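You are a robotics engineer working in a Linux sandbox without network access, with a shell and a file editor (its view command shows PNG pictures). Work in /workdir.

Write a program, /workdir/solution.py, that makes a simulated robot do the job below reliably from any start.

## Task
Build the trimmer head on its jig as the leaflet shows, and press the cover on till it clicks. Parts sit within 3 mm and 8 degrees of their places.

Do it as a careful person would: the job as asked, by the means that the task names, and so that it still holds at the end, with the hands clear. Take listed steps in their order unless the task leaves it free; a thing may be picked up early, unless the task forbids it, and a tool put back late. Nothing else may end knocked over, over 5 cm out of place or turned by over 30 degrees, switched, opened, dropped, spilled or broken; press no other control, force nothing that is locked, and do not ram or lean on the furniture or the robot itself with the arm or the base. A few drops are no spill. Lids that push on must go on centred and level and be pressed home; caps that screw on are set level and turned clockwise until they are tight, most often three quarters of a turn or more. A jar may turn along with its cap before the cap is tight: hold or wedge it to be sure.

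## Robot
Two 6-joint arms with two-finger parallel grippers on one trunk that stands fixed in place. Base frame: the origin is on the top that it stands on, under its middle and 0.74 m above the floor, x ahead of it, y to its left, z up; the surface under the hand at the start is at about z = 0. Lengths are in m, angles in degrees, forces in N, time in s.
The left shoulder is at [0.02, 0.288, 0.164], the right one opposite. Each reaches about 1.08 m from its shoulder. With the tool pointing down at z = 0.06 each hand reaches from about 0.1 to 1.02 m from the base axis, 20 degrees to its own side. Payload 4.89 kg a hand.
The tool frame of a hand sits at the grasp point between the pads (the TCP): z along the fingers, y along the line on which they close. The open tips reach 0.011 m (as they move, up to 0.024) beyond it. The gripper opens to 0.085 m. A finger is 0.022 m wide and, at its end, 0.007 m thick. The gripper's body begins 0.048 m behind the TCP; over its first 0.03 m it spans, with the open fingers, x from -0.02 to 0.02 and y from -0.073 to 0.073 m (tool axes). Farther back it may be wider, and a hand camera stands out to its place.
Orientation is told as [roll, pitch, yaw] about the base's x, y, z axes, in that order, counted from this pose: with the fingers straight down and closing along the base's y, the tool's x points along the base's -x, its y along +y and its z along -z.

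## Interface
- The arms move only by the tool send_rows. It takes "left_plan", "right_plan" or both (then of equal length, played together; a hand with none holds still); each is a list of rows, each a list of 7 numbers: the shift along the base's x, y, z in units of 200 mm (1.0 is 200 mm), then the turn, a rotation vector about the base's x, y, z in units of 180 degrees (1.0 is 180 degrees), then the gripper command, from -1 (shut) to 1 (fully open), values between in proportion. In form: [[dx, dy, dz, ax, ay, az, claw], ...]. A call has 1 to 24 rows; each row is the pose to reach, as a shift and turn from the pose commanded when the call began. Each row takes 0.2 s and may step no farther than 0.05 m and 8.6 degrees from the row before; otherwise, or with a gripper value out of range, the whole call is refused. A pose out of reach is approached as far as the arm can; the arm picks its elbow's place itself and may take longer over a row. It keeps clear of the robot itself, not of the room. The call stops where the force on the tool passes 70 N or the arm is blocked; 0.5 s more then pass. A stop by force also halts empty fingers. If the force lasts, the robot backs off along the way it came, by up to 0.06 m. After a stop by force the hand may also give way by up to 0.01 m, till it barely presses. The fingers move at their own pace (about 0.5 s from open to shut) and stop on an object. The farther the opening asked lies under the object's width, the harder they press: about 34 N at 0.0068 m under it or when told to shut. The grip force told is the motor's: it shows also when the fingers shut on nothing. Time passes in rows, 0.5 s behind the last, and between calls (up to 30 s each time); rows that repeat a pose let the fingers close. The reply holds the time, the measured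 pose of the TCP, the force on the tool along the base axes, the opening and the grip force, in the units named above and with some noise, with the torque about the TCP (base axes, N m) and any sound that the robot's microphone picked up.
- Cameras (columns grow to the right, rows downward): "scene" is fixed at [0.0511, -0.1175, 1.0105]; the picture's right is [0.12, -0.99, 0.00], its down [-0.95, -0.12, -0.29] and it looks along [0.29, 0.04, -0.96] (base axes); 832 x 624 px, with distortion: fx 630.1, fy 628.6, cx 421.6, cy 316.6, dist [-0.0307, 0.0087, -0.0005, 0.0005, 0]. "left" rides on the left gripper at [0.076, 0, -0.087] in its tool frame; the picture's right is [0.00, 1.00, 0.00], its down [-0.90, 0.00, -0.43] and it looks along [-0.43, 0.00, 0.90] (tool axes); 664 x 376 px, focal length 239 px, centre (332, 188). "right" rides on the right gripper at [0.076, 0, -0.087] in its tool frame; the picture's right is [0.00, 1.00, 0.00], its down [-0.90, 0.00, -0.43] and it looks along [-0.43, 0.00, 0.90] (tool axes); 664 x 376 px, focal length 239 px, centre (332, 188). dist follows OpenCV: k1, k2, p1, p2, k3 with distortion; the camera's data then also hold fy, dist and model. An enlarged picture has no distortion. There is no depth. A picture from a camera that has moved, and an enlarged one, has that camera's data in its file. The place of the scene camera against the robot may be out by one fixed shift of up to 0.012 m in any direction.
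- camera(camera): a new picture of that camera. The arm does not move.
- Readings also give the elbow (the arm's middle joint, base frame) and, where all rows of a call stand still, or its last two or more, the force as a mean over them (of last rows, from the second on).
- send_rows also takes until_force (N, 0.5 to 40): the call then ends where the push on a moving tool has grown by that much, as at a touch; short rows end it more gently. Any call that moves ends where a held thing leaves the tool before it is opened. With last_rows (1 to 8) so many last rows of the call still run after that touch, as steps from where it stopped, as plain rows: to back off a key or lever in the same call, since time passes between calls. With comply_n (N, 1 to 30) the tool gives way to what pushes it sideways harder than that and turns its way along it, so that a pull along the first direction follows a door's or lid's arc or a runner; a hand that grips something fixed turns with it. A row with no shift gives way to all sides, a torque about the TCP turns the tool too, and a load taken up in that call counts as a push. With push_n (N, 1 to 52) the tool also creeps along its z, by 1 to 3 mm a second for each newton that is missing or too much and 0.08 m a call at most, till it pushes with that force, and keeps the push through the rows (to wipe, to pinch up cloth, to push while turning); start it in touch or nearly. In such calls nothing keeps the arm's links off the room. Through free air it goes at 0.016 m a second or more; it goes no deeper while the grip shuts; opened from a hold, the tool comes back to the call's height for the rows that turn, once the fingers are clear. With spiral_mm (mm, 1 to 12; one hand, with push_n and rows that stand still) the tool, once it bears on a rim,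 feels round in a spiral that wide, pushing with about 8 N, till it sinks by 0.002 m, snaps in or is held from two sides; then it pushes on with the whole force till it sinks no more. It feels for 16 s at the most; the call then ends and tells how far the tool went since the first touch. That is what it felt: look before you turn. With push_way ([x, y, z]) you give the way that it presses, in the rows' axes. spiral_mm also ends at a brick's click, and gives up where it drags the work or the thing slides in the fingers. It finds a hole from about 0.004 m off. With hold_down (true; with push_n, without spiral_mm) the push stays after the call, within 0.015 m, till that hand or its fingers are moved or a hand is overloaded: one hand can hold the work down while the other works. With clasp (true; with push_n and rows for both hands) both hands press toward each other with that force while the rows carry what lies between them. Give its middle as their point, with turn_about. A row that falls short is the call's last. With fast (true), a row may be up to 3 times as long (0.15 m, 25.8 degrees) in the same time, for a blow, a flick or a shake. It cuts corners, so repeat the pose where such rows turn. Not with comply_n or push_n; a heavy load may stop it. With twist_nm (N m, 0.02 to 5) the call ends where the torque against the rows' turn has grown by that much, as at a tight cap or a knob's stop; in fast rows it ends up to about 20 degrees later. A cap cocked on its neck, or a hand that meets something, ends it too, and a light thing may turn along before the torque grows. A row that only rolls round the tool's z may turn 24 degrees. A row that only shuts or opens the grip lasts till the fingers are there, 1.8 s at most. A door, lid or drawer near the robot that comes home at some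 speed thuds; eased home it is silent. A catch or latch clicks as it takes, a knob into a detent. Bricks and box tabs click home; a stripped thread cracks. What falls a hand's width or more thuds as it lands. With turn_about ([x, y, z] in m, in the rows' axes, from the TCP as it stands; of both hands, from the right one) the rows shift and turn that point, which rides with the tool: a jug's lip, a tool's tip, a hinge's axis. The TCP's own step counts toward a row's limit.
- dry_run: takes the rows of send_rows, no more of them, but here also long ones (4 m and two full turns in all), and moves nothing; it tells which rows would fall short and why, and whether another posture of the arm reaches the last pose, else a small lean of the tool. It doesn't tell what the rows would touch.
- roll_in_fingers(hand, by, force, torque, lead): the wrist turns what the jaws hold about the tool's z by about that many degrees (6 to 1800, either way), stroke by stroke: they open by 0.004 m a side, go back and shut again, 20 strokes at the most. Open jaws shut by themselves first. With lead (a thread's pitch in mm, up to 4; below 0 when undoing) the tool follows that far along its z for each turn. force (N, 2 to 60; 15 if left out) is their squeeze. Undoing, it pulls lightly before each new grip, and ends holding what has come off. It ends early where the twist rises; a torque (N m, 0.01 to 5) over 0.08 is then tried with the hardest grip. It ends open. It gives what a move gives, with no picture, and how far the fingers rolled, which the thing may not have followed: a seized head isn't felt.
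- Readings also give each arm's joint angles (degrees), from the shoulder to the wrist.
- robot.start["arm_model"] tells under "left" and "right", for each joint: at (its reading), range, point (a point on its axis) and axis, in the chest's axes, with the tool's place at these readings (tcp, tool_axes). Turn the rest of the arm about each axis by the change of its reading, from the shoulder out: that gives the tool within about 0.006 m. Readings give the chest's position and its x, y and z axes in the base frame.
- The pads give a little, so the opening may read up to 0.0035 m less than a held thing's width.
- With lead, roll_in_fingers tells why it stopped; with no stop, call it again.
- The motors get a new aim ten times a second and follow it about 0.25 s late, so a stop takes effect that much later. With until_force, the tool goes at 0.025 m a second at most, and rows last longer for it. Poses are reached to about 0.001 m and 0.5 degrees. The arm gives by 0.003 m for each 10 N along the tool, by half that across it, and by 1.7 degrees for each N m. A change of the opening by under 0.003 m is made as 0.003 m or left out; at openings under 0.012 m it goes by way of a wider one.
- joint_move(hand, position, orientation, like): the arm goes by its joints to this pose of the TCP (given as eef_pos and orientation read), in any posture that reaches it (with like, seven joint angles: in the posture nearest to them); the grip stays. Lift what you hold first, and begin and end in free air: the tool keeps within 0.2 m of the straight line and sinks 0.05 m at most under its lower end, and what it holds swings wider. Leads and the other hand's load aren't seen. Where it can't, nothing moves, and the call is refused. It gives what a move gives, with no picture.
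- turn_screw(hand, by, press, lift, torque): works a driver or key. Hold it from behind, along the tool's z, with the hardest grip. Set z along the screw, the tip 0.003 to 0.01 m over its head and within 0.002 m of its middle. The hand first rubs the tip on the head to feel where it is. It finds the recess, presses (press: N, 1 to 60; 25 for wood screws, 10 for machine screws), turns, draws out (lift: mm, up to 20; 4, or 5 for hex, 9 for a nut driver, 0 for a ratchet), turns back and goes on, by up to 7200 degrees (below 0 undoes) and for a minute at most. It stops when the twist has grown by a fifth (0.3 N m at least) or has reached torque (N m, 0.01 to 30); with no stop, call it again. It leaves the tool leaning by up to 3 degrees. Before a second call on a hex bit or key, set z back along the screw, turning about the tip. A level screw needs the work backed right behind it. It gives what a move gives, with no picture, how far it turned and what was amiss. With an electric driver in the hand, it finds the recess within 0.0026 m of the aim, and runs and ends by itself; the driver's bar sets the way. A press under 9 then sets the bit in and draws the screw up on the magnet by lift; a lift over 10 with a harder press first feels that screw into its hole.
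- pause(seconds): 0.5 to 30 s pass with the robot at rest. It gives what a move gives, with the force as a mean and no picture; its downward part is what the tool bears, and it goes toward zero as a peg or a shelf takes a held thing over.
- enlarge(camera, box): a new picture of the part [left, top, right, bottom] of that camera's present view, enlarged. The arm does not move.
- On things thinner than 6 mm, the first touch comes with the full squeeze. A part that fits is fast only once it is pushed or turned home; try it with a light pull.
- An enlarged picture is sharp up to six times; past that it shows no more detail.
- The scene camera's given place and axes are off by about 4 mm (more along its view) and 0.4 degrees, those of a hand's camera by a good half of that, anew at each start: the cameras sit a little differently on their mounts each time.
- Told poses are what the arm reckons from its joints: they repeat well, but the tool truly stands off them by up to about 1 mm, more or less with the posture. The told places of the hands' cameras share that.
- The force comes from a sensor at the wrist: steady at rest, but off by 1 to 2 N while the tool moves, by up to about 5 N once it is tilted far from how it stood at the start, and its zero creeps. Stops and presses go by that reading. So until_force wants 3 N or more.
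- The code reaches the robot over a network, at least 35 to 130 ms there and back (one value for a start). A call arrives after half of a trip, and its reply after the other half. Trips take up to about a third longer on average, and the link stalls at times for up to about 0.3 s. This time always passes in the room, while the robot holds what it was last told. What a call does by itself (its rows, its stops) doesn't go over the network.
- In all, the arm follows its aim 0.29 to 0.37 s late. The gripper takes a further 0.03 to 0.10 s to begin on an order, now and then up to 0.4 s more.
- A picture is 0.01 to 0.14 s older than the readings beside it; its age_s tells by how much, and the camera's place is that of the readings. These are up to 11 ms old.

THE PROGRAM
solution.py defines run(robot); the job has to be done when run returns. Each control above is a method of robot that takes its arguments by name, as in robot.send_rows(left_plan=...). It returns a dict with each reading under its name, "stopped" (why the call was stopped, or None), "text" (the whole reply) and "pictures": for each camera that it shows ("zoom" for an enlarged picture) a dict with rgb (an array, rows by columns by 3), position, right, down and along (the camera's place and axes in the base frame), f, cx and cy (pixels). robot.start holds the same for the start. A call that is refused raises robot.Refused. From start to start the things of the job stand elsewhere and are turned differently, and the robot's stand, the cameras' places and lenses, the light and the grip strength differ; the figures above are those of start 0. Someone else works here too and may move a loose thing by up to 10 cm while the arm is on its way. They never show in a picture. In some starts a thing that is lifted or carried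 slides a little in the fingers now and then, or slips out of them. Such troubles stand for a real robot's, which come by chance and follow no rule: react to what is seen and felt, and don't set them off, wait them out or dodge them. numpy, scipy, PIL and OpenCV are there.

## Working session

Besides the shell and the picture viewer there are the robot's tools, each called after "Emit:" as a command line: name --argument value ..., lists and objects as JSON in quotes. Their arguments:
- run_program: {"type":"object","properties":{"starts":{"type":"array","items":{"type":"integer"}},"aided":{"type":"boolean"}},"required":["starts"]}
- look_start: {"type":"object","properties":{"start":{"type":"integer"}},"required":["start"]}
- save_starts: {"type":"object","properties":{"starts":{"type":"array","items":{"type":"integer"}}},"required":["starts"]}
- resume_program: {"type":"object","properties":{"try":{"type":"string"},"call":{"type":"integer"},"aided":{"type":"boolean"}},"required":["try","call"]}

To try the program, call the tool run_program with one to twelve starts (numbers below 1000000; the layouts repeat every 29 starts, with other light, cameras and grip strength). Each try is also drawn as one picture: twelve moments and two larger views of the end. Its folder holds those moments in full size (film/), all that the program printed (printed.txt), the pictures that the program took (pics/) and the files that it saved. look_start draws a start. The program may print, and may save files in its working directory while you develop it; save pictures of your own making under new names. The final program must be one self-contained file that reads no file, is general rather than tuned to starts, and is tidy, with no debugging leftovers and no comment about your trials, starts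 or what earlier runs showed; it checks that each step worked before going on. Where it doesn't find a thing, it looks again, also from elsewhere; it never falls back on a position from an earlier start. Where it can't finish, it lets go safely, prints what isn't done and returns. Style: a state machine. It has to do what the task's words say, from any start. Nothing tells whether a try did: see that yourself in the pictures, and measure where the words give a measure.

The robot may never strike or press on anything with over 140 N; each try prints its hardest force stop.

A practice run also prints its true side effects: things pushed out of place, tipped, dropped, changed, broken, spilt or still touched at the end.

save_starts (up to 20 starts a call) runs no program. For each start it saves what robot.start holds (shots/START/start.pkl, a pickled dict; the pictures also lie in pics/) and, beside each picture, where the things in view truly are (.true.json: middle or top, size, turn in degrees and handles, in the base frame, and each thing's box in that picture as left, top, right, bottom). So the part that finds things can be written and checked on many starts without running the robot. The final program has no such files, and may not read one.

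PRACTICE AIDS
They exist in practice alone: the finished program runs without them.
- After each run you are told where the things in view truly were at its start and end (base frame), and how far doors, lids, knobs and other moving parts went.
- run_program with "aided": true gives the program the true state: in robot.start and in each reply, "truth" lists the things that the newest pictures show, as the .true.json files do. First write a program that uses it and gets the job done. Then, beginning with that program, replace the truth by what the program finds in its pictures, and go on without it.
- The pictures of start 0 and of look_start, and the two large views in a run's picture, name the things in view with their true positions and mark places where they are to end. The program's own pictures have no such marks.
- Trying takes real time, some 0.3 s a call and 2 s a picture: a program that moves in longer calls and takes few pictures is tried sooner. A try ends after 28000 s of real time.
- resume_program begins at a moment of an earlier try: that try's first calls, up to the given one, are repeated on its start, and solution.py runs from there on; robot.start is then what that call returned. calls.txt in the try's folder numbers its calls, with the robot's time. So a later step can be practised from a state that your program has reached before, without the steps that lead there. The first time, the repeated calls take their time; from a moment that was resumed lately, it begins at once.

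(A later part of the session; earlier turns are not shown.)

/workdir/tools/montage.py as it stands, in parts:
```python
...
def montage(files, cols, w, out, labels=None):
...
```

Emit:
run_program --starts '[42,43,44,47,54,55,38,48,51,40,33,37]' --aided true

```text
start 42: the program ran to its end; ended at 29 s after 32 calls; force stops 0; side effects: none; picture: runs/007_start42/film.png
truly, at the start (base frame, m): head housing middle [0.419, 0.192, 0.03], turned -107.0 degrees; line eyelet middle [0.308, 0.259, 0.021], turned 125.0 degrees; line eyelet middle [0.278, 0.067, 0.021], turned 112.0 degrees; feed spring middle [0.236, -0.102, 0.01], turned 90.0 degrees; wound spool middle [0.375, -0.151, 0.028], turned -164.0 degrees; bump knob middle [0.351, -0.239, 0.025], turned 95.0 degrees; head cover middle [0.402, -0.355, 0.019], turned 93.0 degrees; head leaflet middle [0.627, 0.045, 0.133], turned -88.0 degrees; head jig middle [0.375, 0.0, 0.029], turned -90.0 degrees; head kit board middle [0.375, 0.0, 0.009], turned -90.0 degrees
truly, at the end (base frame, m): head housing middle [0.419, 0.192, 0.03], turned -107.0 degrees; line eyelet middle [0.308, 0.259, 0.021], turned 125.0 degrees; line eyelet middle [0.278, 0.067, 0.021], turned 112.0 degrees; feed spring middle [0.236, -0.102, 0.01], turned 90.0 degrees; wound spool middle [0.375, -0.151, 0.028], turned -164.0 degrees; bump knob middle [0.351, -0.239, 0.025], turned 95.0 degrees; head cover middle [0.402, -0.355, 0.019], turned 93.0 degrees; towel middle [0.338, 0.554, 0.022], its own corners [[0.307, 0.636, 0.003], [0.23, 0.559, 0.008], [0.449, 0.498, 0.003], [0.395, 0.624, 0.021]], 25% lying open; head jig middle [0.375, 0.0, 0.029], turned -90.0 degrees; head kit board middle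 [0.375, 0.0, 0.009], turned -90.0 degrees; head leaflet middle [0.627, 0.045, 0.133], turned -88.0 degrees

start 43: the program ran to its end; ended at 31 s after 32 calls; force stops 0; side effects: none; picture: runs/007_start43/film.png
truly, at the start (base frame, m): head housing middle [0.421, 0.203, 0.03], turned 92.0 degrees; line eyelet middle [0.33, 0.235, 0.021], turned 38.0 degrees; line eyelet middle [0.333, 0.1, 0.021], turned -178.0 degrees; feed spring middle [0.228, 0.024, 0.01], turned -90.0 degrees; wound spool middle [0.445, -0.167, 0.028], turned 113.0 degrees; bump knob middle [0.322, -0.162, 0.025], turned 145.0 degrees; head cover middle [0.418, -0.342, 0.021], turned -93.0 degrees; head leaflet middle [0.623, -0.107, 0.133], turned -93.0 degrees; head jig middle [0.375, 0.0, 0.029], turned -90.0 degrees; head kit board middle [0.375, 0.0, 0.009], turned -90.0 degrees
truly, at the end (base frame, m): head housing middle [0.421, 0.203, 0.03], turned 92.0 degrees; line eyelet middle [0.33, 0.235, 0.021], turned 38.0 degrees; line eyelet middle [0.333, 0.1, 0.021], turned -178.0 degrees; feed spring middle [0.228, 0.024, 0.01], turned -90.0 degrees; wound spool middle [0.445, -0.167, 0.028], turned 113.0 degrees; bump knob middle [0.322, -0.162, 0.025], turned 145.0 degrees; head cover middle [0.418, -0.342, 0.021], turned -93.0 degrees; towel middle [0.338, 0.554, 0.022], its own corners [[0.307, 0.636, 0.003], [0.23, 0.559, 0.008], [0.449, 0.498, 0.003], [0.395, 0.624, 0.021]], 25% lying open; head leaflet middle [0.623, -0.107, 0.133], turned -93.0 degrees; head jig middle [0.375, 0.0, 0.029], turned -90.0 degrees; head kit board middle [0.375, 0.0, 0.009], turned -90.0 degrees

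start 44: the program ran to its end; ended at 30 s after 32 calls; force stops 0; side effects: none; picture: runs/007_start44/film.png
truly, at the start (base frame, m): head housing middle [0.455, 0.265, 0.03], turned 43.0 degrees; line eyelet middle [0.303, 0.298, 0.021], turned -170.0 degrees; line eyelet middle [0.229, 0.162, 0.01], turned 72.0 degrees; feed spring middle [0.244, 0.064, 0.01], turned 2.0 degrees; wound spool middle [0.425, -0.09, 0.028], turned -90.0 degrees; bump knob middle [0.323, -0.26, 0.025], turned 43.0 degrees; head cover middle [0.458, -0.245, 0.022], turned -141.0 degrees; head leaflet middle [0.645, 0.05, 0.133], turned -90.0 degrees; head jig middle [0.375, 0.05, 0.029], turned -90.0 degrees; head kit board middle [0.375, 0.05, 0.009], turned -90.0 degrees
truly, at the end (base frame, m): head housing middle [0.455, 0.265, 0.03], turned 43.0 degrees; line eyelet middle [0.303, 0.298, 0.021], turned -170.0 degrees; line eyelet middle [0.229, 0.162, 0.01], turned 72.0 degrees; feed spring middle [0.244, 0.064, 0.01], turned 2.0 degrees; wound spool middle [0.425, -0.09, 0.028], turned -90.0 degrees; bump knob middle [0.323, -0.26, 0.025], turned 43.0 degrees; head cover middle [0.458, -0.245, 0.022], turned -141.0 degrees; head jig middle [0.375, 0.05, 0.029], turned -90.0 degrees; head kit board middle [0.375, 0.05, 0.009], turned -90.0 degrees; towel middle [0.338, 0.604, 0.022], its own corners [[0.307, 0.686, 0.003], [0.23, 0.609, 0.008], [0.449, 0.548, 0.003], [0.395, 0.674, 0.021]], 25% lying open; head leaflet middle [0.645, 0.05, 0.133], turned -90.0 degrees

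start 47: the program ran to its end; ended at 29 s after 32 calls; force stops 0; side effects: none; picture: runs/007_start47/film.png
truly, at the start (base frame, m): head housing middle [0.4, 0.166, 0.03], turned -9.0 degrees; line eyelet middle [0.309, 0.266, 0.021], turned -17.0 degrees; line eyelet middle [0.219, 0.048, 0.021], turned 119.0 degrees; feed spring middle [0.169, -0.142, 0.01], turned 77.0 degrees; wound spool middle [0.451, -0.076, 0.027], turned -90.0 degrees; bump knob middle [0.273, -0.271, 0.025], turned 119.0 degrees; head cover middle [0.399, -0.273, 0.023], turned -70.0 degrees; head leaflet middle [0.595, 0.0, 0.133], turned -90.0 degrees; head jig middle [0.325, 0.0, 0.029], turned -90.0 degrees; head kit board middle [0.325, 0.0, 0.009], turned -90.0 degrees
truly, at the end (base frame, m): head housing middle [0.4, 0.166, 0.03], turned -9.0 degrees; line eyelet middle [0.309, 0.266, 0.021], turned -17.0 degrees; line eyelet middle [0.219, 0.048, 0.021], turned 119.0 degrees; feed spring middle [0.169, -0.142, 0.01], turned 77.0 degrees; wound spool middle [0.451, -0.076, 0.027], turned -90.0 degrees; bump knob middle [0.273, -0.271, 0.025], turned 119.0 degrees; head cover middle [0.399, -0.273, 0.023], turned -70.0 degrees; towel middle [0.288, 0.554, 0.022], its own corners [[0.257, 0.636, 0.003], [0.18, 0.559, 0.008], [0.399, 0.498, 0.003], [0.345, 0.624, 0.021]], 25% lying open; head jig middle [0.325, 0.0, 0.029], turned -90.0 degrees; head kit board middle [0.325, 0.0, 0.009], turned -90.0 degrees; head leaflet middle [0.595, 0.0, 0.133], turned -90.0 degrees

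start 54: the program ran to its end; ended at 27 s after 32 calls; force stops 0; side effects: none; picture: runs/007_start54/film.png
truly, at the start (base frame, m): head housing middle [0.412, 0.213, 0.03], turned 112.0 degrees; line eyelet middle [0.213, 0.101, 0.021], turned 125.0 degrees; line eyelet middle [0.325, 0.277, 0.021], turned -28.0 degrees; feed spring middle [0.181, 0.026, 0.01], turned -92.0 degrees; wound spool middle [0.432, -0.14, 0.028], turned 18.0 degrees; bump knob middle [0.276, -0.201, 0.025], turned 130.0 degrees; head cover middle [0.404, -0.286, 0.023], turned 123.0 degrees; head leaflet middle [0.597, 0.009, 0.133], turned -91.0 degrees; head jig middle [0.325, 0.0, 0.029], turned -90.0 degrees; head kit board middle [0.325, 0.0, 0.009], turned -90.0 degrees
truly, at the end (base frame, m): head housing middle [0.412, 0.213, 0.03], turned 112.0 degrees; line eyelet middle [0.213, 0.101, 0.021], turned 125.0 degrees; line eyelet middle [0.325, 0.277, 0.021], turned -28.0 degrees; feed spring middle [0.181, 0.026, 0.01], turned -92.0 degrees; wound spool middle [0.432, -0.14, 0.028], turned 18.0 degrees; bump knob middle [0.276, -0.201, 0.025], turned 130.0 degrees; head cover middle [0.404, -0.286, 0.023], turned 123.0 degrees; towel middle [0.288, 0.554, 0.022], its own corners [[0.257, 0.636, 0.003], [0.18, 0.559, 0.008], [0.399, 0.498, 0.003], [0.345, 0.624, 0.021]], 25% lying open; head jig middle [0.325, 0.0, 0.029], turned -90.0 degrees; head kit board middle [0.325, 0.0, 0.009], turned -90.0 degrees; head leaflet middle [0.597, 0.009, 0.133], turned -91.0 degrees

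start 55: the program ran to its end; ended at 31 s after 32 calls; force stops 0; side effects: none; picture: runs/007_start55/film.png
truly, at the start (base frame, m): head housing middle [0.465, 0.168, 0.03], turned 87.0 degrees; line eyelet middle [0.31, 0.288, 0.021], turned 162.0 degrees; line eyelet middle [0.298, 0.096, 0.021], turned 22.0 degrees; feed spring middle [0.231, -0.07, 0.01], turned -91.0 degrees; wound spool middle [0.477, -0.13, 0.028], turned 73.0 degrees; bump knob middle [0.288, -0.186, 0.025], turned 171.0 degrees; head cover middle [0.43, -0.295, 0.023], turned -111.0 degrees; head leaflet middle [0.646, -0.001, 0.133], turned -88.0 degrees; head jig middle [0.375, 0.0, 0.029], turned -90.0 degrees; head kit board middle [0.375, 0.0, 0.009], turned -90.0 degrees
truly, at the end (base frame, m): head housing middle [0.465, 0.168, 0.03], turned 87.0 degrees; line eyelet middle [0.31, 0.288, 0.021], turned 162.0 degrees; line eyelet middle [0.298, 0.096, 0.021], turned 22.0 degrees; feed spring middle [0.231, -0.07, 0.01], turned -91.0 degrees; wound spool middle [0.477, -0.13, 0.028], turned 73.0 degrees; bump knob middle [0.288, -0.186, 0.025], turned 171.0 degrees; head cover middle [0.43, -0.295, 0.023], turned -111.0 degrees; towel middle [0.338, 0.554, 0.022], its own corners [[0.307, 0.636, 0.003], [0.23, 0.559, 0.008], [0.449, 0.498, 0.003], [0.395, 0.624, 0.021]], 25% lying open; head jig middle [0.375, 0.0, 0.029], turned -90.0 degrees; head kit board middle [0.375, 0.0, 0.009], turned -90.0 degrees; head leaflet middle [0.646, -0.001, 0.133], turned -88.0 degrees

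start 38: the program ran to its end; ended at 28 s after 32 calls; force stops 0; side effects: none; picture: runs/007_start38/film.png
truly, at the start (base frame, m): head housing middle [0.403, 0.145, 0.03], turned 94.0 degrees; line eyelet middle [0.436, 0.236, 0.021], turned -1.0 degrees; line eyelet middle [0.468, 0.222, 0.021], turned 56.0 degrees; feed spring middle [0.291, -0.157, 0.02], turned 82.0 degrees; wound spool middle [0.398, -0.13, 0.028], turned -115.0 degrees; bump knob middle [0.259, 0.054, 0.025], turned -107.0 degrees; head cover middle [0.448, -0.311, 0.022], turned -25.0 degrees; head leaflet middle [0.623, -0.005, 0.133], turned -91.0 degrees; head jig middle [0.375, 0.0, 0.029], turned -90.0 degrees; head kit board middle [0.375, 0.0, 0.009], turned -90.0 degrees; towel middle [0.338, 0.554, 0.022], its own corners [[0.307, 0.636, 0.003], [0.23, 0.559, 0.008], [0.449, 0.498, 0.003], [0.395, 0.624, 0.021]], 25% lying open
truly, at the end (base frame, m): head housing middle [0.403, 0.145, 0.03], turned 94.0 degrees; line eyelet middle [0.436, 0.236, 0.021], turned -1.0 degrees; line eyelet middle [0.468, 0.222, 0.021], turned 56.0 degrees; feed spring middle [0.291, -0.157, 0.02], turned 82.0 degrees; wound spool middle [0.398, -0.13, 0.028], turned -115.0 degrees; bump knob middle [0.259, 0.054, 0.025], turned -107.0 degrees; head cover middle [0.448, -0.311, 0.022], turned -25.0 degrees; towel middle [0.338, 0.554, 0.022], its own corners [[0.307, 0.636, 0.003], [0.23, 0.559, 0.008], [0.449, 0.498, 0.003], [0.395, 0.624, 0.021]], 25% lying open; head jig middle [0.375, 0.0, 0.029], turned -90.0 degrees; head kit board middle [0.375, 0.0, 0.009], turned -90.0 degrees; head leaflet middle [0.623, -0.005, 0.133], turned -91.0 degrees

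start 48: the program ran to its end; ended at 32 s after 32 calls; force stops 0; side effects: none; picture: runs/007_start48/film.png
truly, at the start (base frame, m): head housing middle [0.47, 0.266, 0.03], turned -115.0 degrees; line eyelet middle [0.288, 0.098, 0.021], turned -150.0 degrees; line eyelet middle [0.324, -0.05, 0.021], turned 128.0 degrees; feed spring middle [0.223, -0.044, 0.01], turned 12.0 degrees; wound spool middle [0.477, -0.107, 0.028], turned -144.0 degrees; bump knob middle [0.324, -0.203, 0.025], turned 14.0 degrees; head cover middle [0.479, -0.283, 0.019], turned -44.0 degrees; head leaflet middle [0.645, 0.05, 0.133], turned -90.0 degrees; head jig middle [0.375, 0.05, 0.029], turned -90.0 degrees; head kit board middle [0.375, 0.05, 0.009], turned -90.0 degrees
truly, at the end (base frame, m): head housing middle [0.47, 0.266, 0.03], turned -115.0 degrees; line eyelet middle [0.288, 0.098, 0.021], turned -150.0 degrees; line eyelet middle [0.324, -0.05, 0.021], turned 128.0 degrees; feed spring middle [0.223, -0.044, 0.01], turned 12.0 degrees; wound spool middle [0.477, -0.107, 0.028], turned -144.0 degrees; bump knob middle [0.324, -0.203, 0.025], turned 14.0 degrees; head cover middle [0.479, -0.283, 0.019], turned -44.0 degrees; head jig middle [0.375, 0.05, 0.029], turned -90.0 degrees; head kit board middle [0.375, 0.05, 0.009], turned -90.0 degrees; towel middle [0.338, 0.604, 0.022], its own corners [[0.307, 0.686, 0.003], [0.23, 0.609, 0.008], [0.449, 0.548, 0.003], [0.395, 0.674, 0.021]], 25% lying open; head leaflet middle [0.645, 0.05, 0.133], turned -90.0 degrees

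start 51: the program ran to its end; ended at 32 s after 32 calls; force stops 0; side effects: none; picture: runs/007_start51/film.png
truly, at the start (base frame, m): head housing middle [0.387, 0.26, 0.03], turned -76.0 degrees; line eyelet middle [0.186, 0.161, 0.011], turned 97.0 degrees; line eyelet middle [0.293, 0.258, 0.021], turned -36.0 degrees; feed spring middle [0.163, -0.045, 0.01], turned -167.0 degrees; wound spool middle [0.341, -0.041, 0.028], turned 156.0 degrees; bump knob middle [0.441, -0.124, 0.025], turned 82.0 degrees; head cover middle [0.297, -0.229, 0.022], turned -120.0 degrees; head leaflet middle [0.591, 0.074, 0.133], turned -90.0 degrees; head jig middle [0.325, 0.1, 0.029], turned -90.0 degrees; head kit board middle [0.325, 0.1, 0.009], turned -90.0 degrees
truly, at the end (base frame, m): head housing middle [0.387, 0.26, 0.03], turned -76.0 degrees; line eyelet middle [0.186, 0.161, 0.011], turned 97.0 degrees; line eyelet middle [0.293, 0.258, 0.021], turned -36.0 degrees; feed spring middle [0.163, -0.045, 0.01], turned -167.0 degrees; wound spool middle [0.341, -0.041, 0.028], turned 156.0 degrees; bump knob middle [0.441, -0.124, 0.025], turned 82.0 degrees; head cover middle [0.297, -0.229, 0.022], turned -120.0 degrees; head jig middle [0.325, 0.1, 0.029], turned -90.0 degrees; head kit board middle [0.325, 0.1, 0.009], turned -90.0 degrees; head leaflet middle [0.591, 0.074, 0.133], turned -90.0 degrees; towel middle [0.288, 0.654, 0.022], its own corners [[0.257, 0.736, 0.003], [0.18, 0.659, 0.008], [0.399, 0.598, 0.003], [0.345, 0.724, 0.021]], 25% lying open

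start 40: the program ran to its end; ended at 30 s after 32 calls; force stops 0; side effects: none; picture: runs/007_start40/film.png
truly, at the start (base frame, m): head housing middle [0.337, 0.243, 0.03], turned -108.0 degrees; line eyelet middle [0.277, 0.369, 0.021], turned 42.0 degrees; line eyelet middle [0.227, 0.189, 0.021], turned -80.0 degrees; feed spring middle [0.152, 0.087, 0.01], turned -109.0 degrees; wound spool middle [0.43, -0.059, 0.028], turned 155.0 degrees; bump knob middle [0.259, -0.015, 0.025], turned 135.0 degrees; head cover middle [0.402, -0.239, 0.02], turned -46.0 degrees; head leaflet middle [0.597, 0.088, 0.133], turned -89.0 degrees; head jig middle [0.325, 0.1, 0.029], turned -90.0 degrees; head kit board middle [0.325, 0.1, 0.009], turned -90.0 degrees
truly, at the end (base frame, m): head housing middle [0.337, 0.243, 0.03], turned -108.0 degrees; line eyelet middle [0.277, 0.369, 0.021], turned 42.0 degrees; line eyelet middle [0.227, 0.189, 0.021], turned -80.0 degrees; feed spring middle [0.152, 0.087, 0.01], turned -109.0 degrees; wound spool middle [0.43, -0.059, 0.028], turned 155.0 degrees; bump knob middle [0.259, -0.015, 0.025], turned 135.0 degrees; head cover middle [0.402, -0.239, 0.02], turned -46.0 degrees; head jig middle [0.325, 0.1, 0.029], turned -90.0 degrees; head kit board middle [0.325, 0.1, 0.009], turned -90.0 degrees; head leaflet middle [0.597, 0.088, 0.133], turned -89.0 degrees; towel middle [0.288, 0.654, 0.022], its own corners [[0.257, 0.736, 0.003], [0.18, 0.659, 0.008], [0.399, 0.598, 0.003], [0.345, 0.724, 0.021]], 25% lying open

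start 33: the program ran to its end; ended at 26 s after 32 calls; force stops 0; side effects: none; picture: runs/007_start33/film.png
truly, at the start (base frame, m): head housing middle [0.36, 0.155, 0.03], turned -90.0 degrees; line eyelet middle [0.265, 0.098, 0.021], turned -131.0 degrees; line eyelet middle [0.316, 0.233, 0.021], turned 39.0 degrees; feed spring middle [0.186, 0.037, 0.01], turned -154.0 degrees; wound spool middle [0.343, -0.211, 0.028], turned 17.0 degrees; bump knob middle [0.178, -0.18, 0.015], turned 149.0 degrees; head cover middle [0.376, -0.342, 0.021], turned -165.0 degrees; head leaflet middle [0.583, 0.013, 0.133], turned -95.0 degrees; head jig middle [0.325, 0.0, 0.029], turned -90.0 degrees; head kit board middle [0.325, 0.0, 0.009], turned -90.0 degrees
truly, at the end (base frame, m): head housing middle [0.36, 0.155, 0.03], turned -90.0 degrees; line eyelet middle [0.265, 0.098, 0.021], turned -131.0 degrees; line eyelet middle [0.316, 0.233, 0.021], turned 39.0 degrees; feed spring middle [0.186, 0.037, 0.01], turned -154.0 degrees; wound spool middle [0.343, -0.211, 0.028], turned 17.0 degrees; bump knob middle [0.178, -0.18, 0.015], turned 149.0 degrees; head cover middle [0.376, -0.342, 0.021], turned -165.0 degrees; towel middle [0.288, 0.554, 0.022], its own corners [[0.257, 0.636, 0.003], [0.18, 0.559, 0.008], [0.399, 0.498, 0.003], [0.345, 0.624, 0.021]], 25% lying open; head jig middle [0.325, 0.0, 0.029], turned -90.0 degrees; head kit board middle [0.325, 0.0, 0.009], turned -90.0 degrees; head leaflet middle [0.583, 0.013, 0.133], turned -95.0 degrees

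start 37: the program ran to its end; ended at 28 s after 32 calls; force stops 0; side effects: none; picture: runs/007_start37/film.png
truly, at the start (base frame, m): head housing middle [0.476, 0.241, 0.03], turned -21.0 degrees; line eyelet middle [0.24, 0.145, 0.011], turned -96.0 degrees; line eyelet middle [0.345, 0.195, 0.021], turned 25.0 degrees; feed spring middle [0.286, -0.107, 0.02], turned -177.0 degrees; wound spool middle [0.425, -0.09, 0.028], turned -90.0 degrees; bump knob middle [0.315, -0.165, 0.025], turned -90.0 degrees; head cover middle [0.46, -0.247, 0.022], turned 37.0 degrees; head leaflet middle [0.65, 0.025, 0.133], turned -90.0 degrees; head jig middle [0.375, 0.05, 0.029], turned -90.0 degrees; head kit board middle [0.375, 0.05, 0.009], turned -90.0 degrees
truly, at the end (base frame, m): head housing middle [0.476, 0.241, 0.03], turned -21.0 degrees; line eyelet middle [0.24, 0.145, 0.011], turned -96.0 degrees; line eyelet middle [0.345, 0.195, 0.021], turned 25.0 degrees; feed spring middle [0.286, -0.107, 0.02], turned -177.0 degrees; wound spool middle [0.425, -0.09, 0.028], turned -90.0 degrees; bump knob middle [0.315, -0.165, 0.025], turned -90.0 degrees; head cover middle [0.46, -0.247, 0.022], turned 37.0 degrees; head jig middle [0.375, 0.05, 0.029], turned -90.0 degrees; head kit board middle [0.375, 0.05, 0.009], turned -90.0 degrees; towel middle [0.338, 0.604, 0.022], its own corners [[0.307, 0.686, 0.003], [0.23, 0.609, 0.008], [0.449, 0.548, 0.003], [0.395, 0.674, 0.021]], 25% lying open; head leaflet middle [0.65, 0.025, 0.133], turned -90.0 degrees
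```

```bash
cd /workdir
ls runs/007_start42; cat > tools/data.py <<'E'
import pickle,glob,numpy as np,cv2
def load(pat='runs/007_start*'):
    return {int(d.split('start')[-1]):pickle.load(open(d+'/data.pkl','rb')) for d in sorted(glob.glob('/workdir/'+pat))}
def bgr(e): return np.ascontiguousarray(e['pic']['rgb'][...,::-1])
E
python3 - <<'E'
import sys; sys.path.insert(0,'tools')
from data import *; from montage import montage
D=load()
ims=[];lab=[]
for s in (42,44,47,38,51,40):
    ims+=[bgr(e) for e in D[s] if e['tag']=='full']; lab+=[s,s]
montage(ims,3,664,'scratch/m2.png',lab)
ims=[];lab=[]
for s in D:
    for e in D[s]:
        if e['tag'] in('near spring','far spring'): ims.append(bgr(e)[38:338,182:482] if 'near' in e['tag'] else bgr(e)[113:263,257:407]); lab.append(s)
        if e['tag'] in('near eyelet','far eyelet') and lab.count(-s)<2: ims.append(bgr(e)[38:338,182:482] if 'near' in e['tag'] else bgr(e)[113:263,257:407]); lab.append(-s)
montage(ims,10,198,'scratch/m3.png',lab)
E
```

```text
calls.txt
data.pkl
film
film.png
pics
printed.txt
solution.py
```

View /workdir/scratch/m2.png

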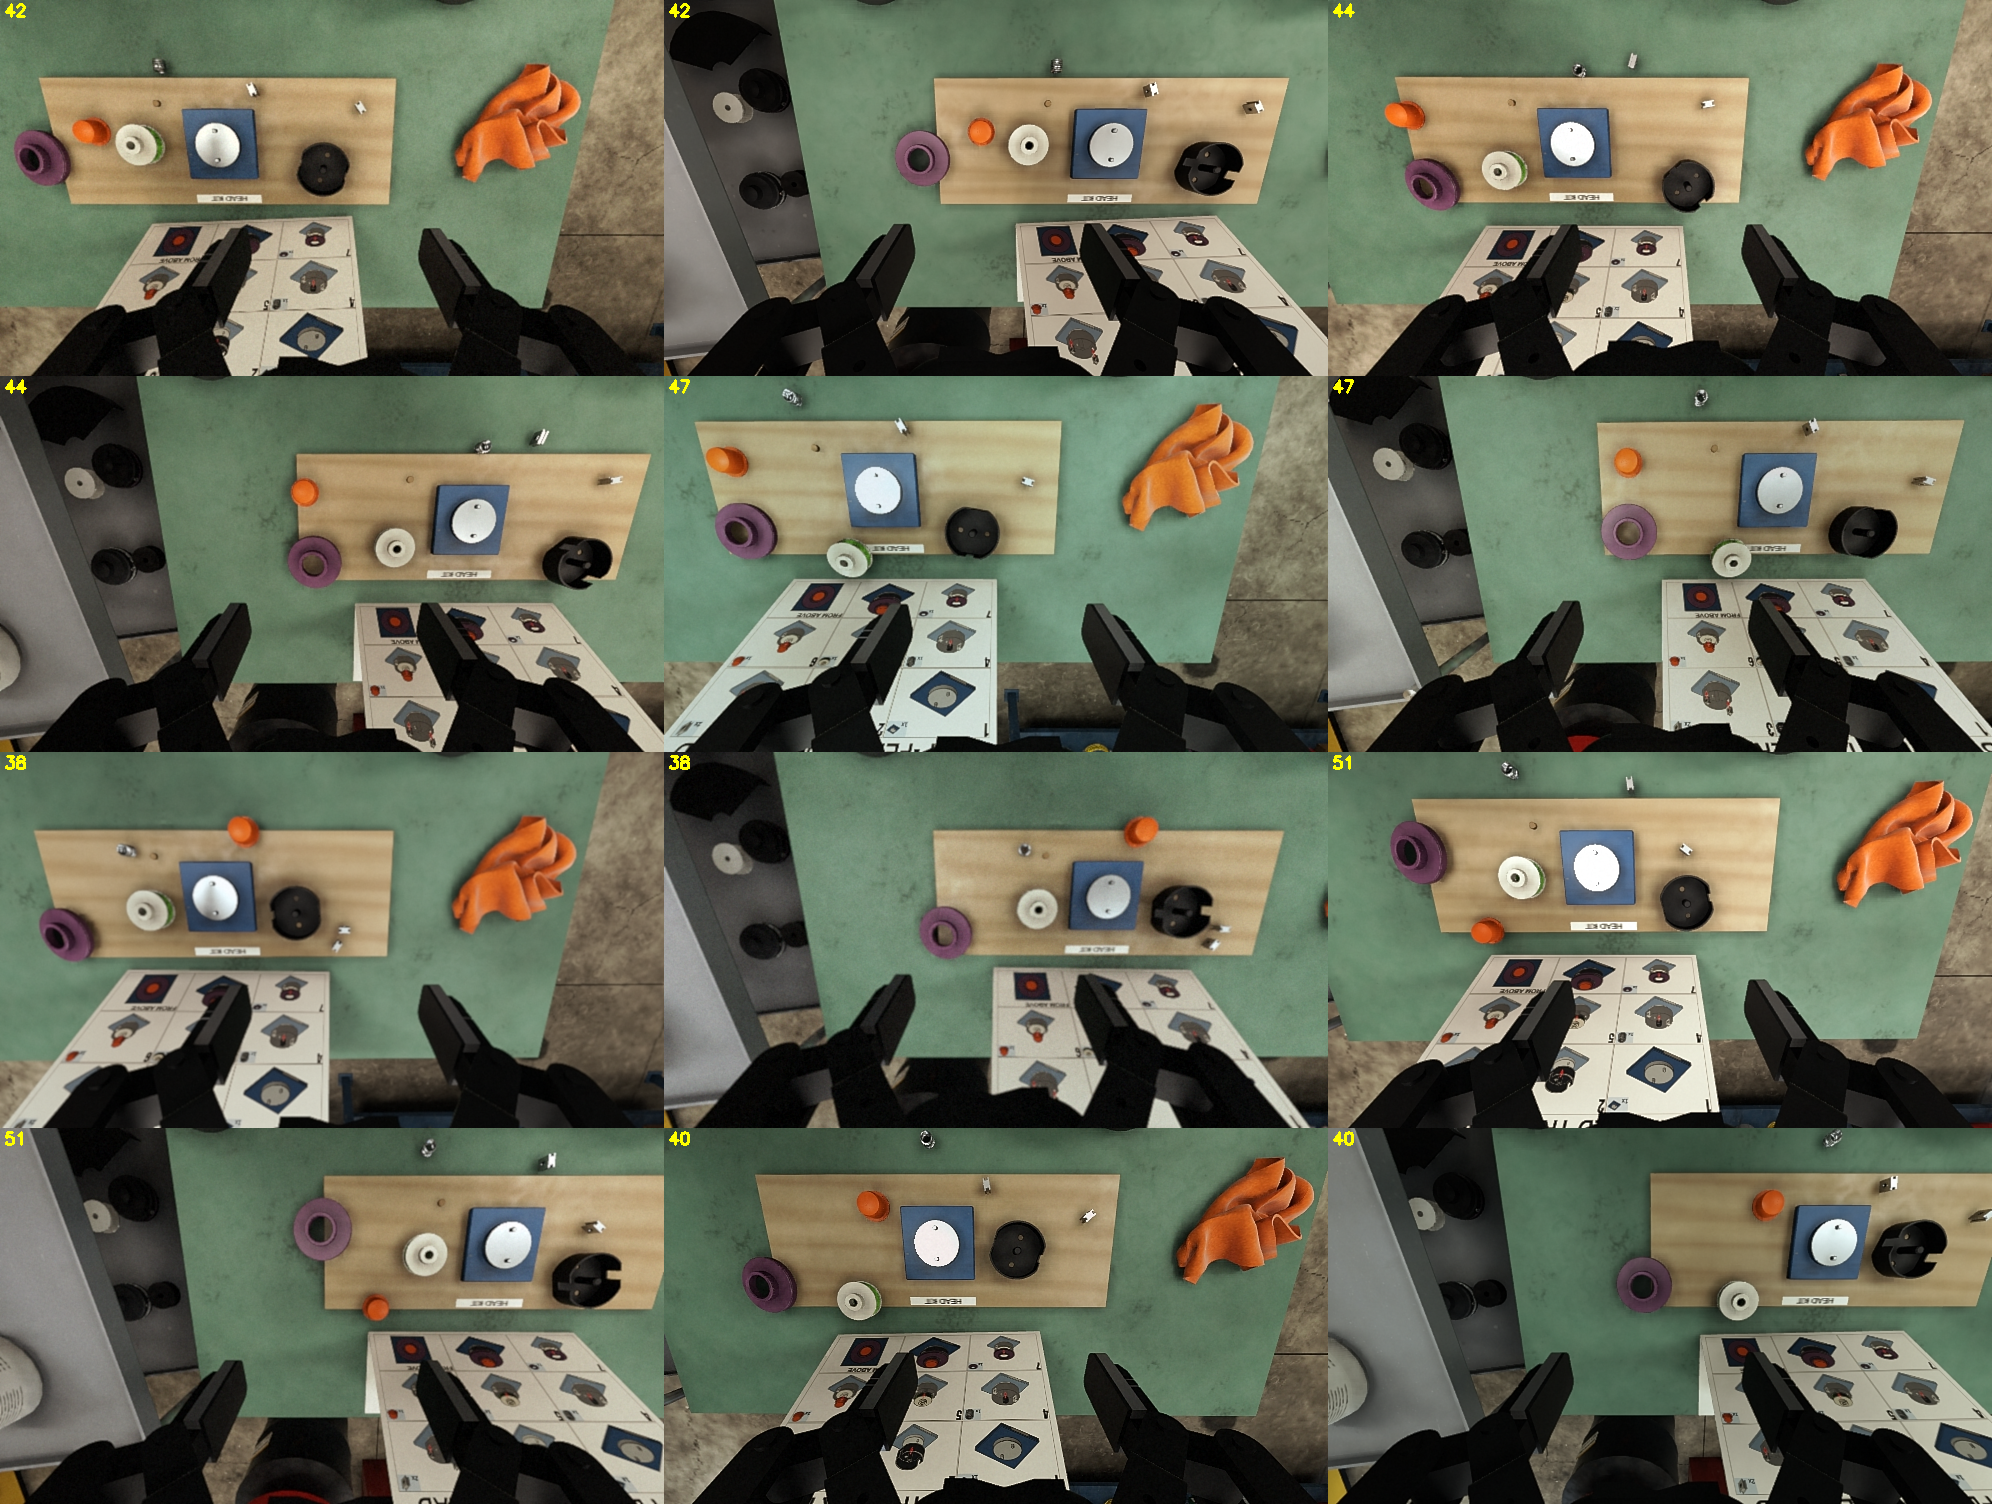

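View /workdir/scratch/m3.png

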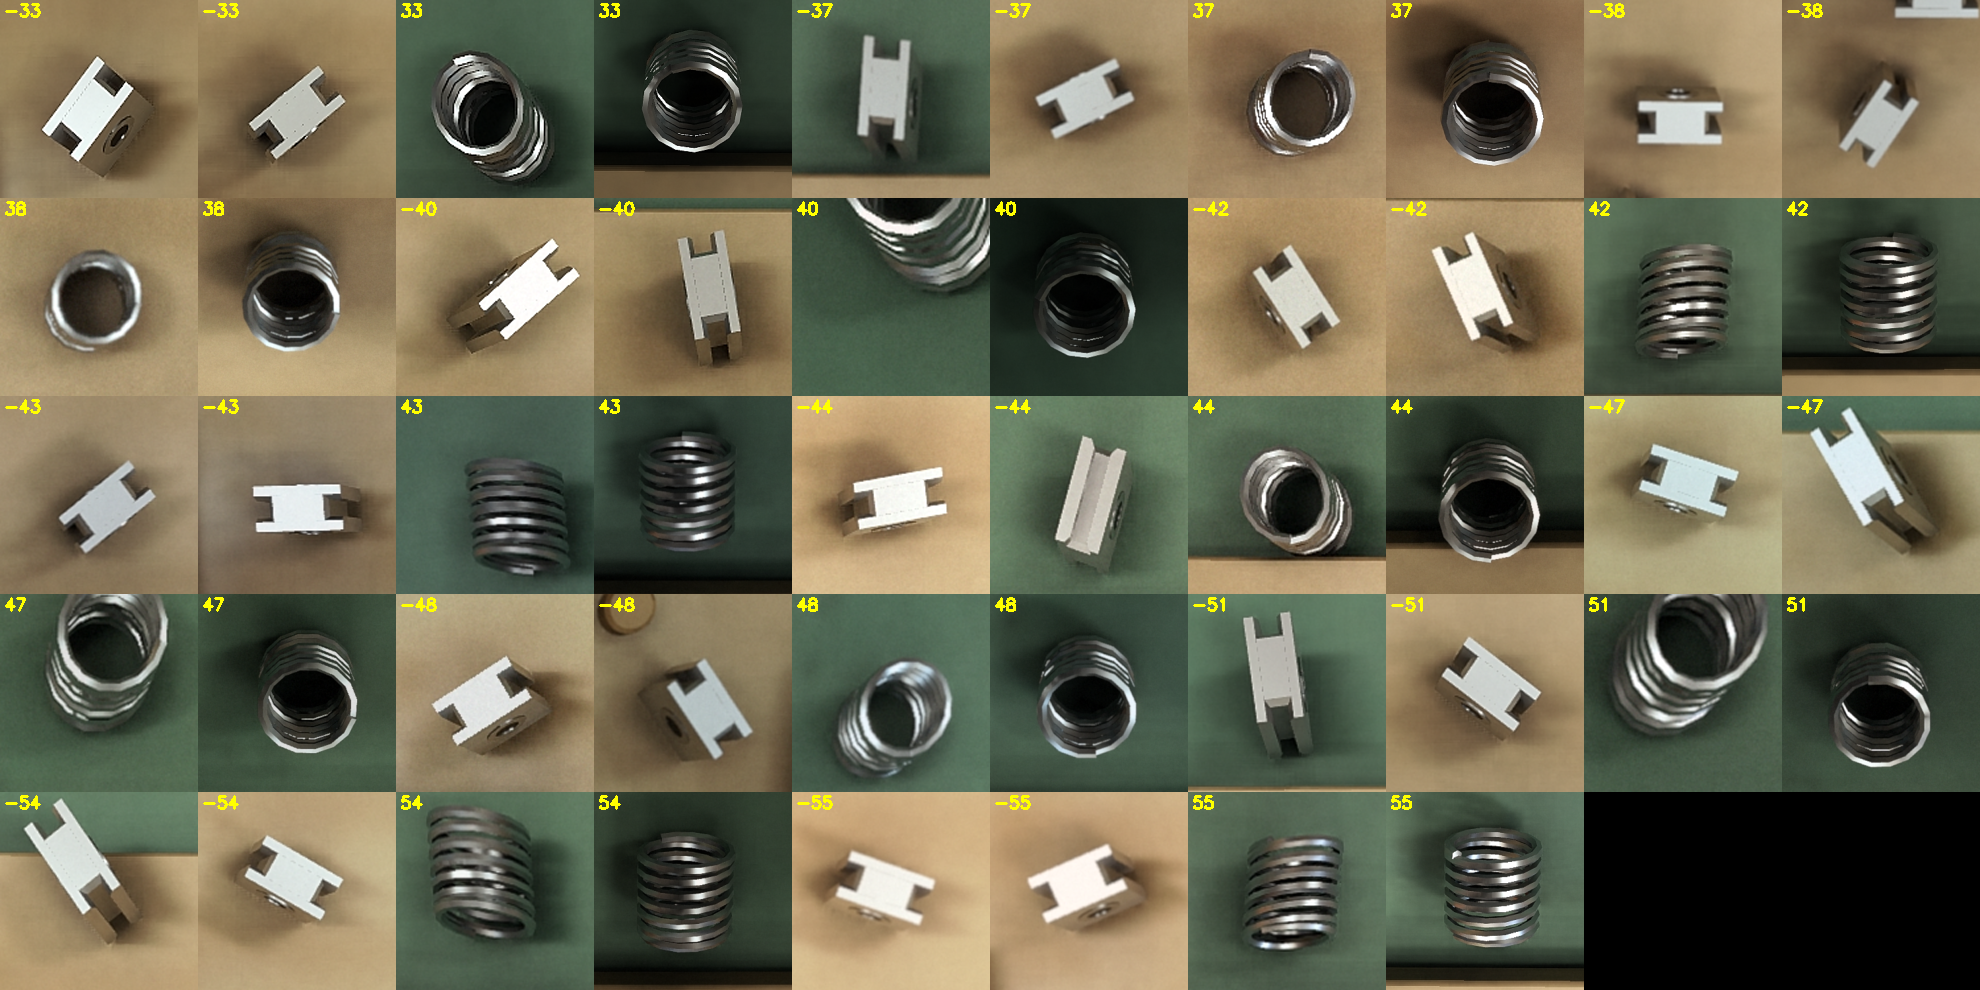

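```bash
cd /workdir && python3 - <<'E'
import sys; sys.path.insert(0,'tools')
from data import *; from montage import montage
from scipy.spatial.transform import Rotation as Rot
D=load(); ims=[]
for s in (42,47,51):
    for e in [e for e in D[s] if e['tag']=='fingers'][:1 if s!=51 else 2]:
        p=e['pic']; R=Rot.from_euler('xyz',e['ori'],degrees=True).as_matrix()@np.diag([-1,1,-1]); t=np.array(e['pos'])*1000
        im=cv2.resize((255*(bgr(e)/255.)**0.5).astype(np.uint8),None,fx=1.5,fy=1.5,interpolation=cv2.INTER_CUBIC)
        def pr(P):
            d=R@P+t-p['position']*1000; z=d@p['along']; return (int(1.5*(p['cx']+p['f']*(d@p['right'])/z)),int(1.5*(p['cy']+p['f']*(d@p['down'])/z)))
        h=e['w']*500
        for sg in (-1,1):
            for x in (-11,11):
                for y in (h,h+7.5):
                    for z in (11,-26.5): cv2.circle(im,pr(np.array([x,sg*y,z])),2,(0,0,255),-1)
        ims.append(im)
        print(R.T@(p['position']*1000-t), R.T@p['along'], R.T@p['right'], e['w'])
montage(ims,2,996,'scratch/m2.png')
E
```

```text
[ 76.44408953   0.14974683 -86.08890028] [-4.30196941e-01 -2.24350457e-04  9.02781342e-01] [-3.98275270e-04  1.00000172e+00  1.12456954e-04] 0.0851
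[ 76.29372038  -0.7009678  -86.21987517] [-4.30941261e-01  2.50059583e-04  9.02426993e-01] [-7.21549833e-04  1.00000408e+00 -5.77017533e-04] 0.0851
[ 75.19696685   1.         -86.35268482] [-4.29263760e-01  3.00000000e-04  9.03187868e-01] [ 7.26285659e-04  1.00000000e+00 -5.00913366e-05] 0.0852
[ 75.34029104   0.15160064 -86.42220527] [-4.30111238e-01 -6.14661442e-04  9.02814048e-01] [7.80285608e-04 1.00000258e+00 1.07620460e-03] 0.0852
```

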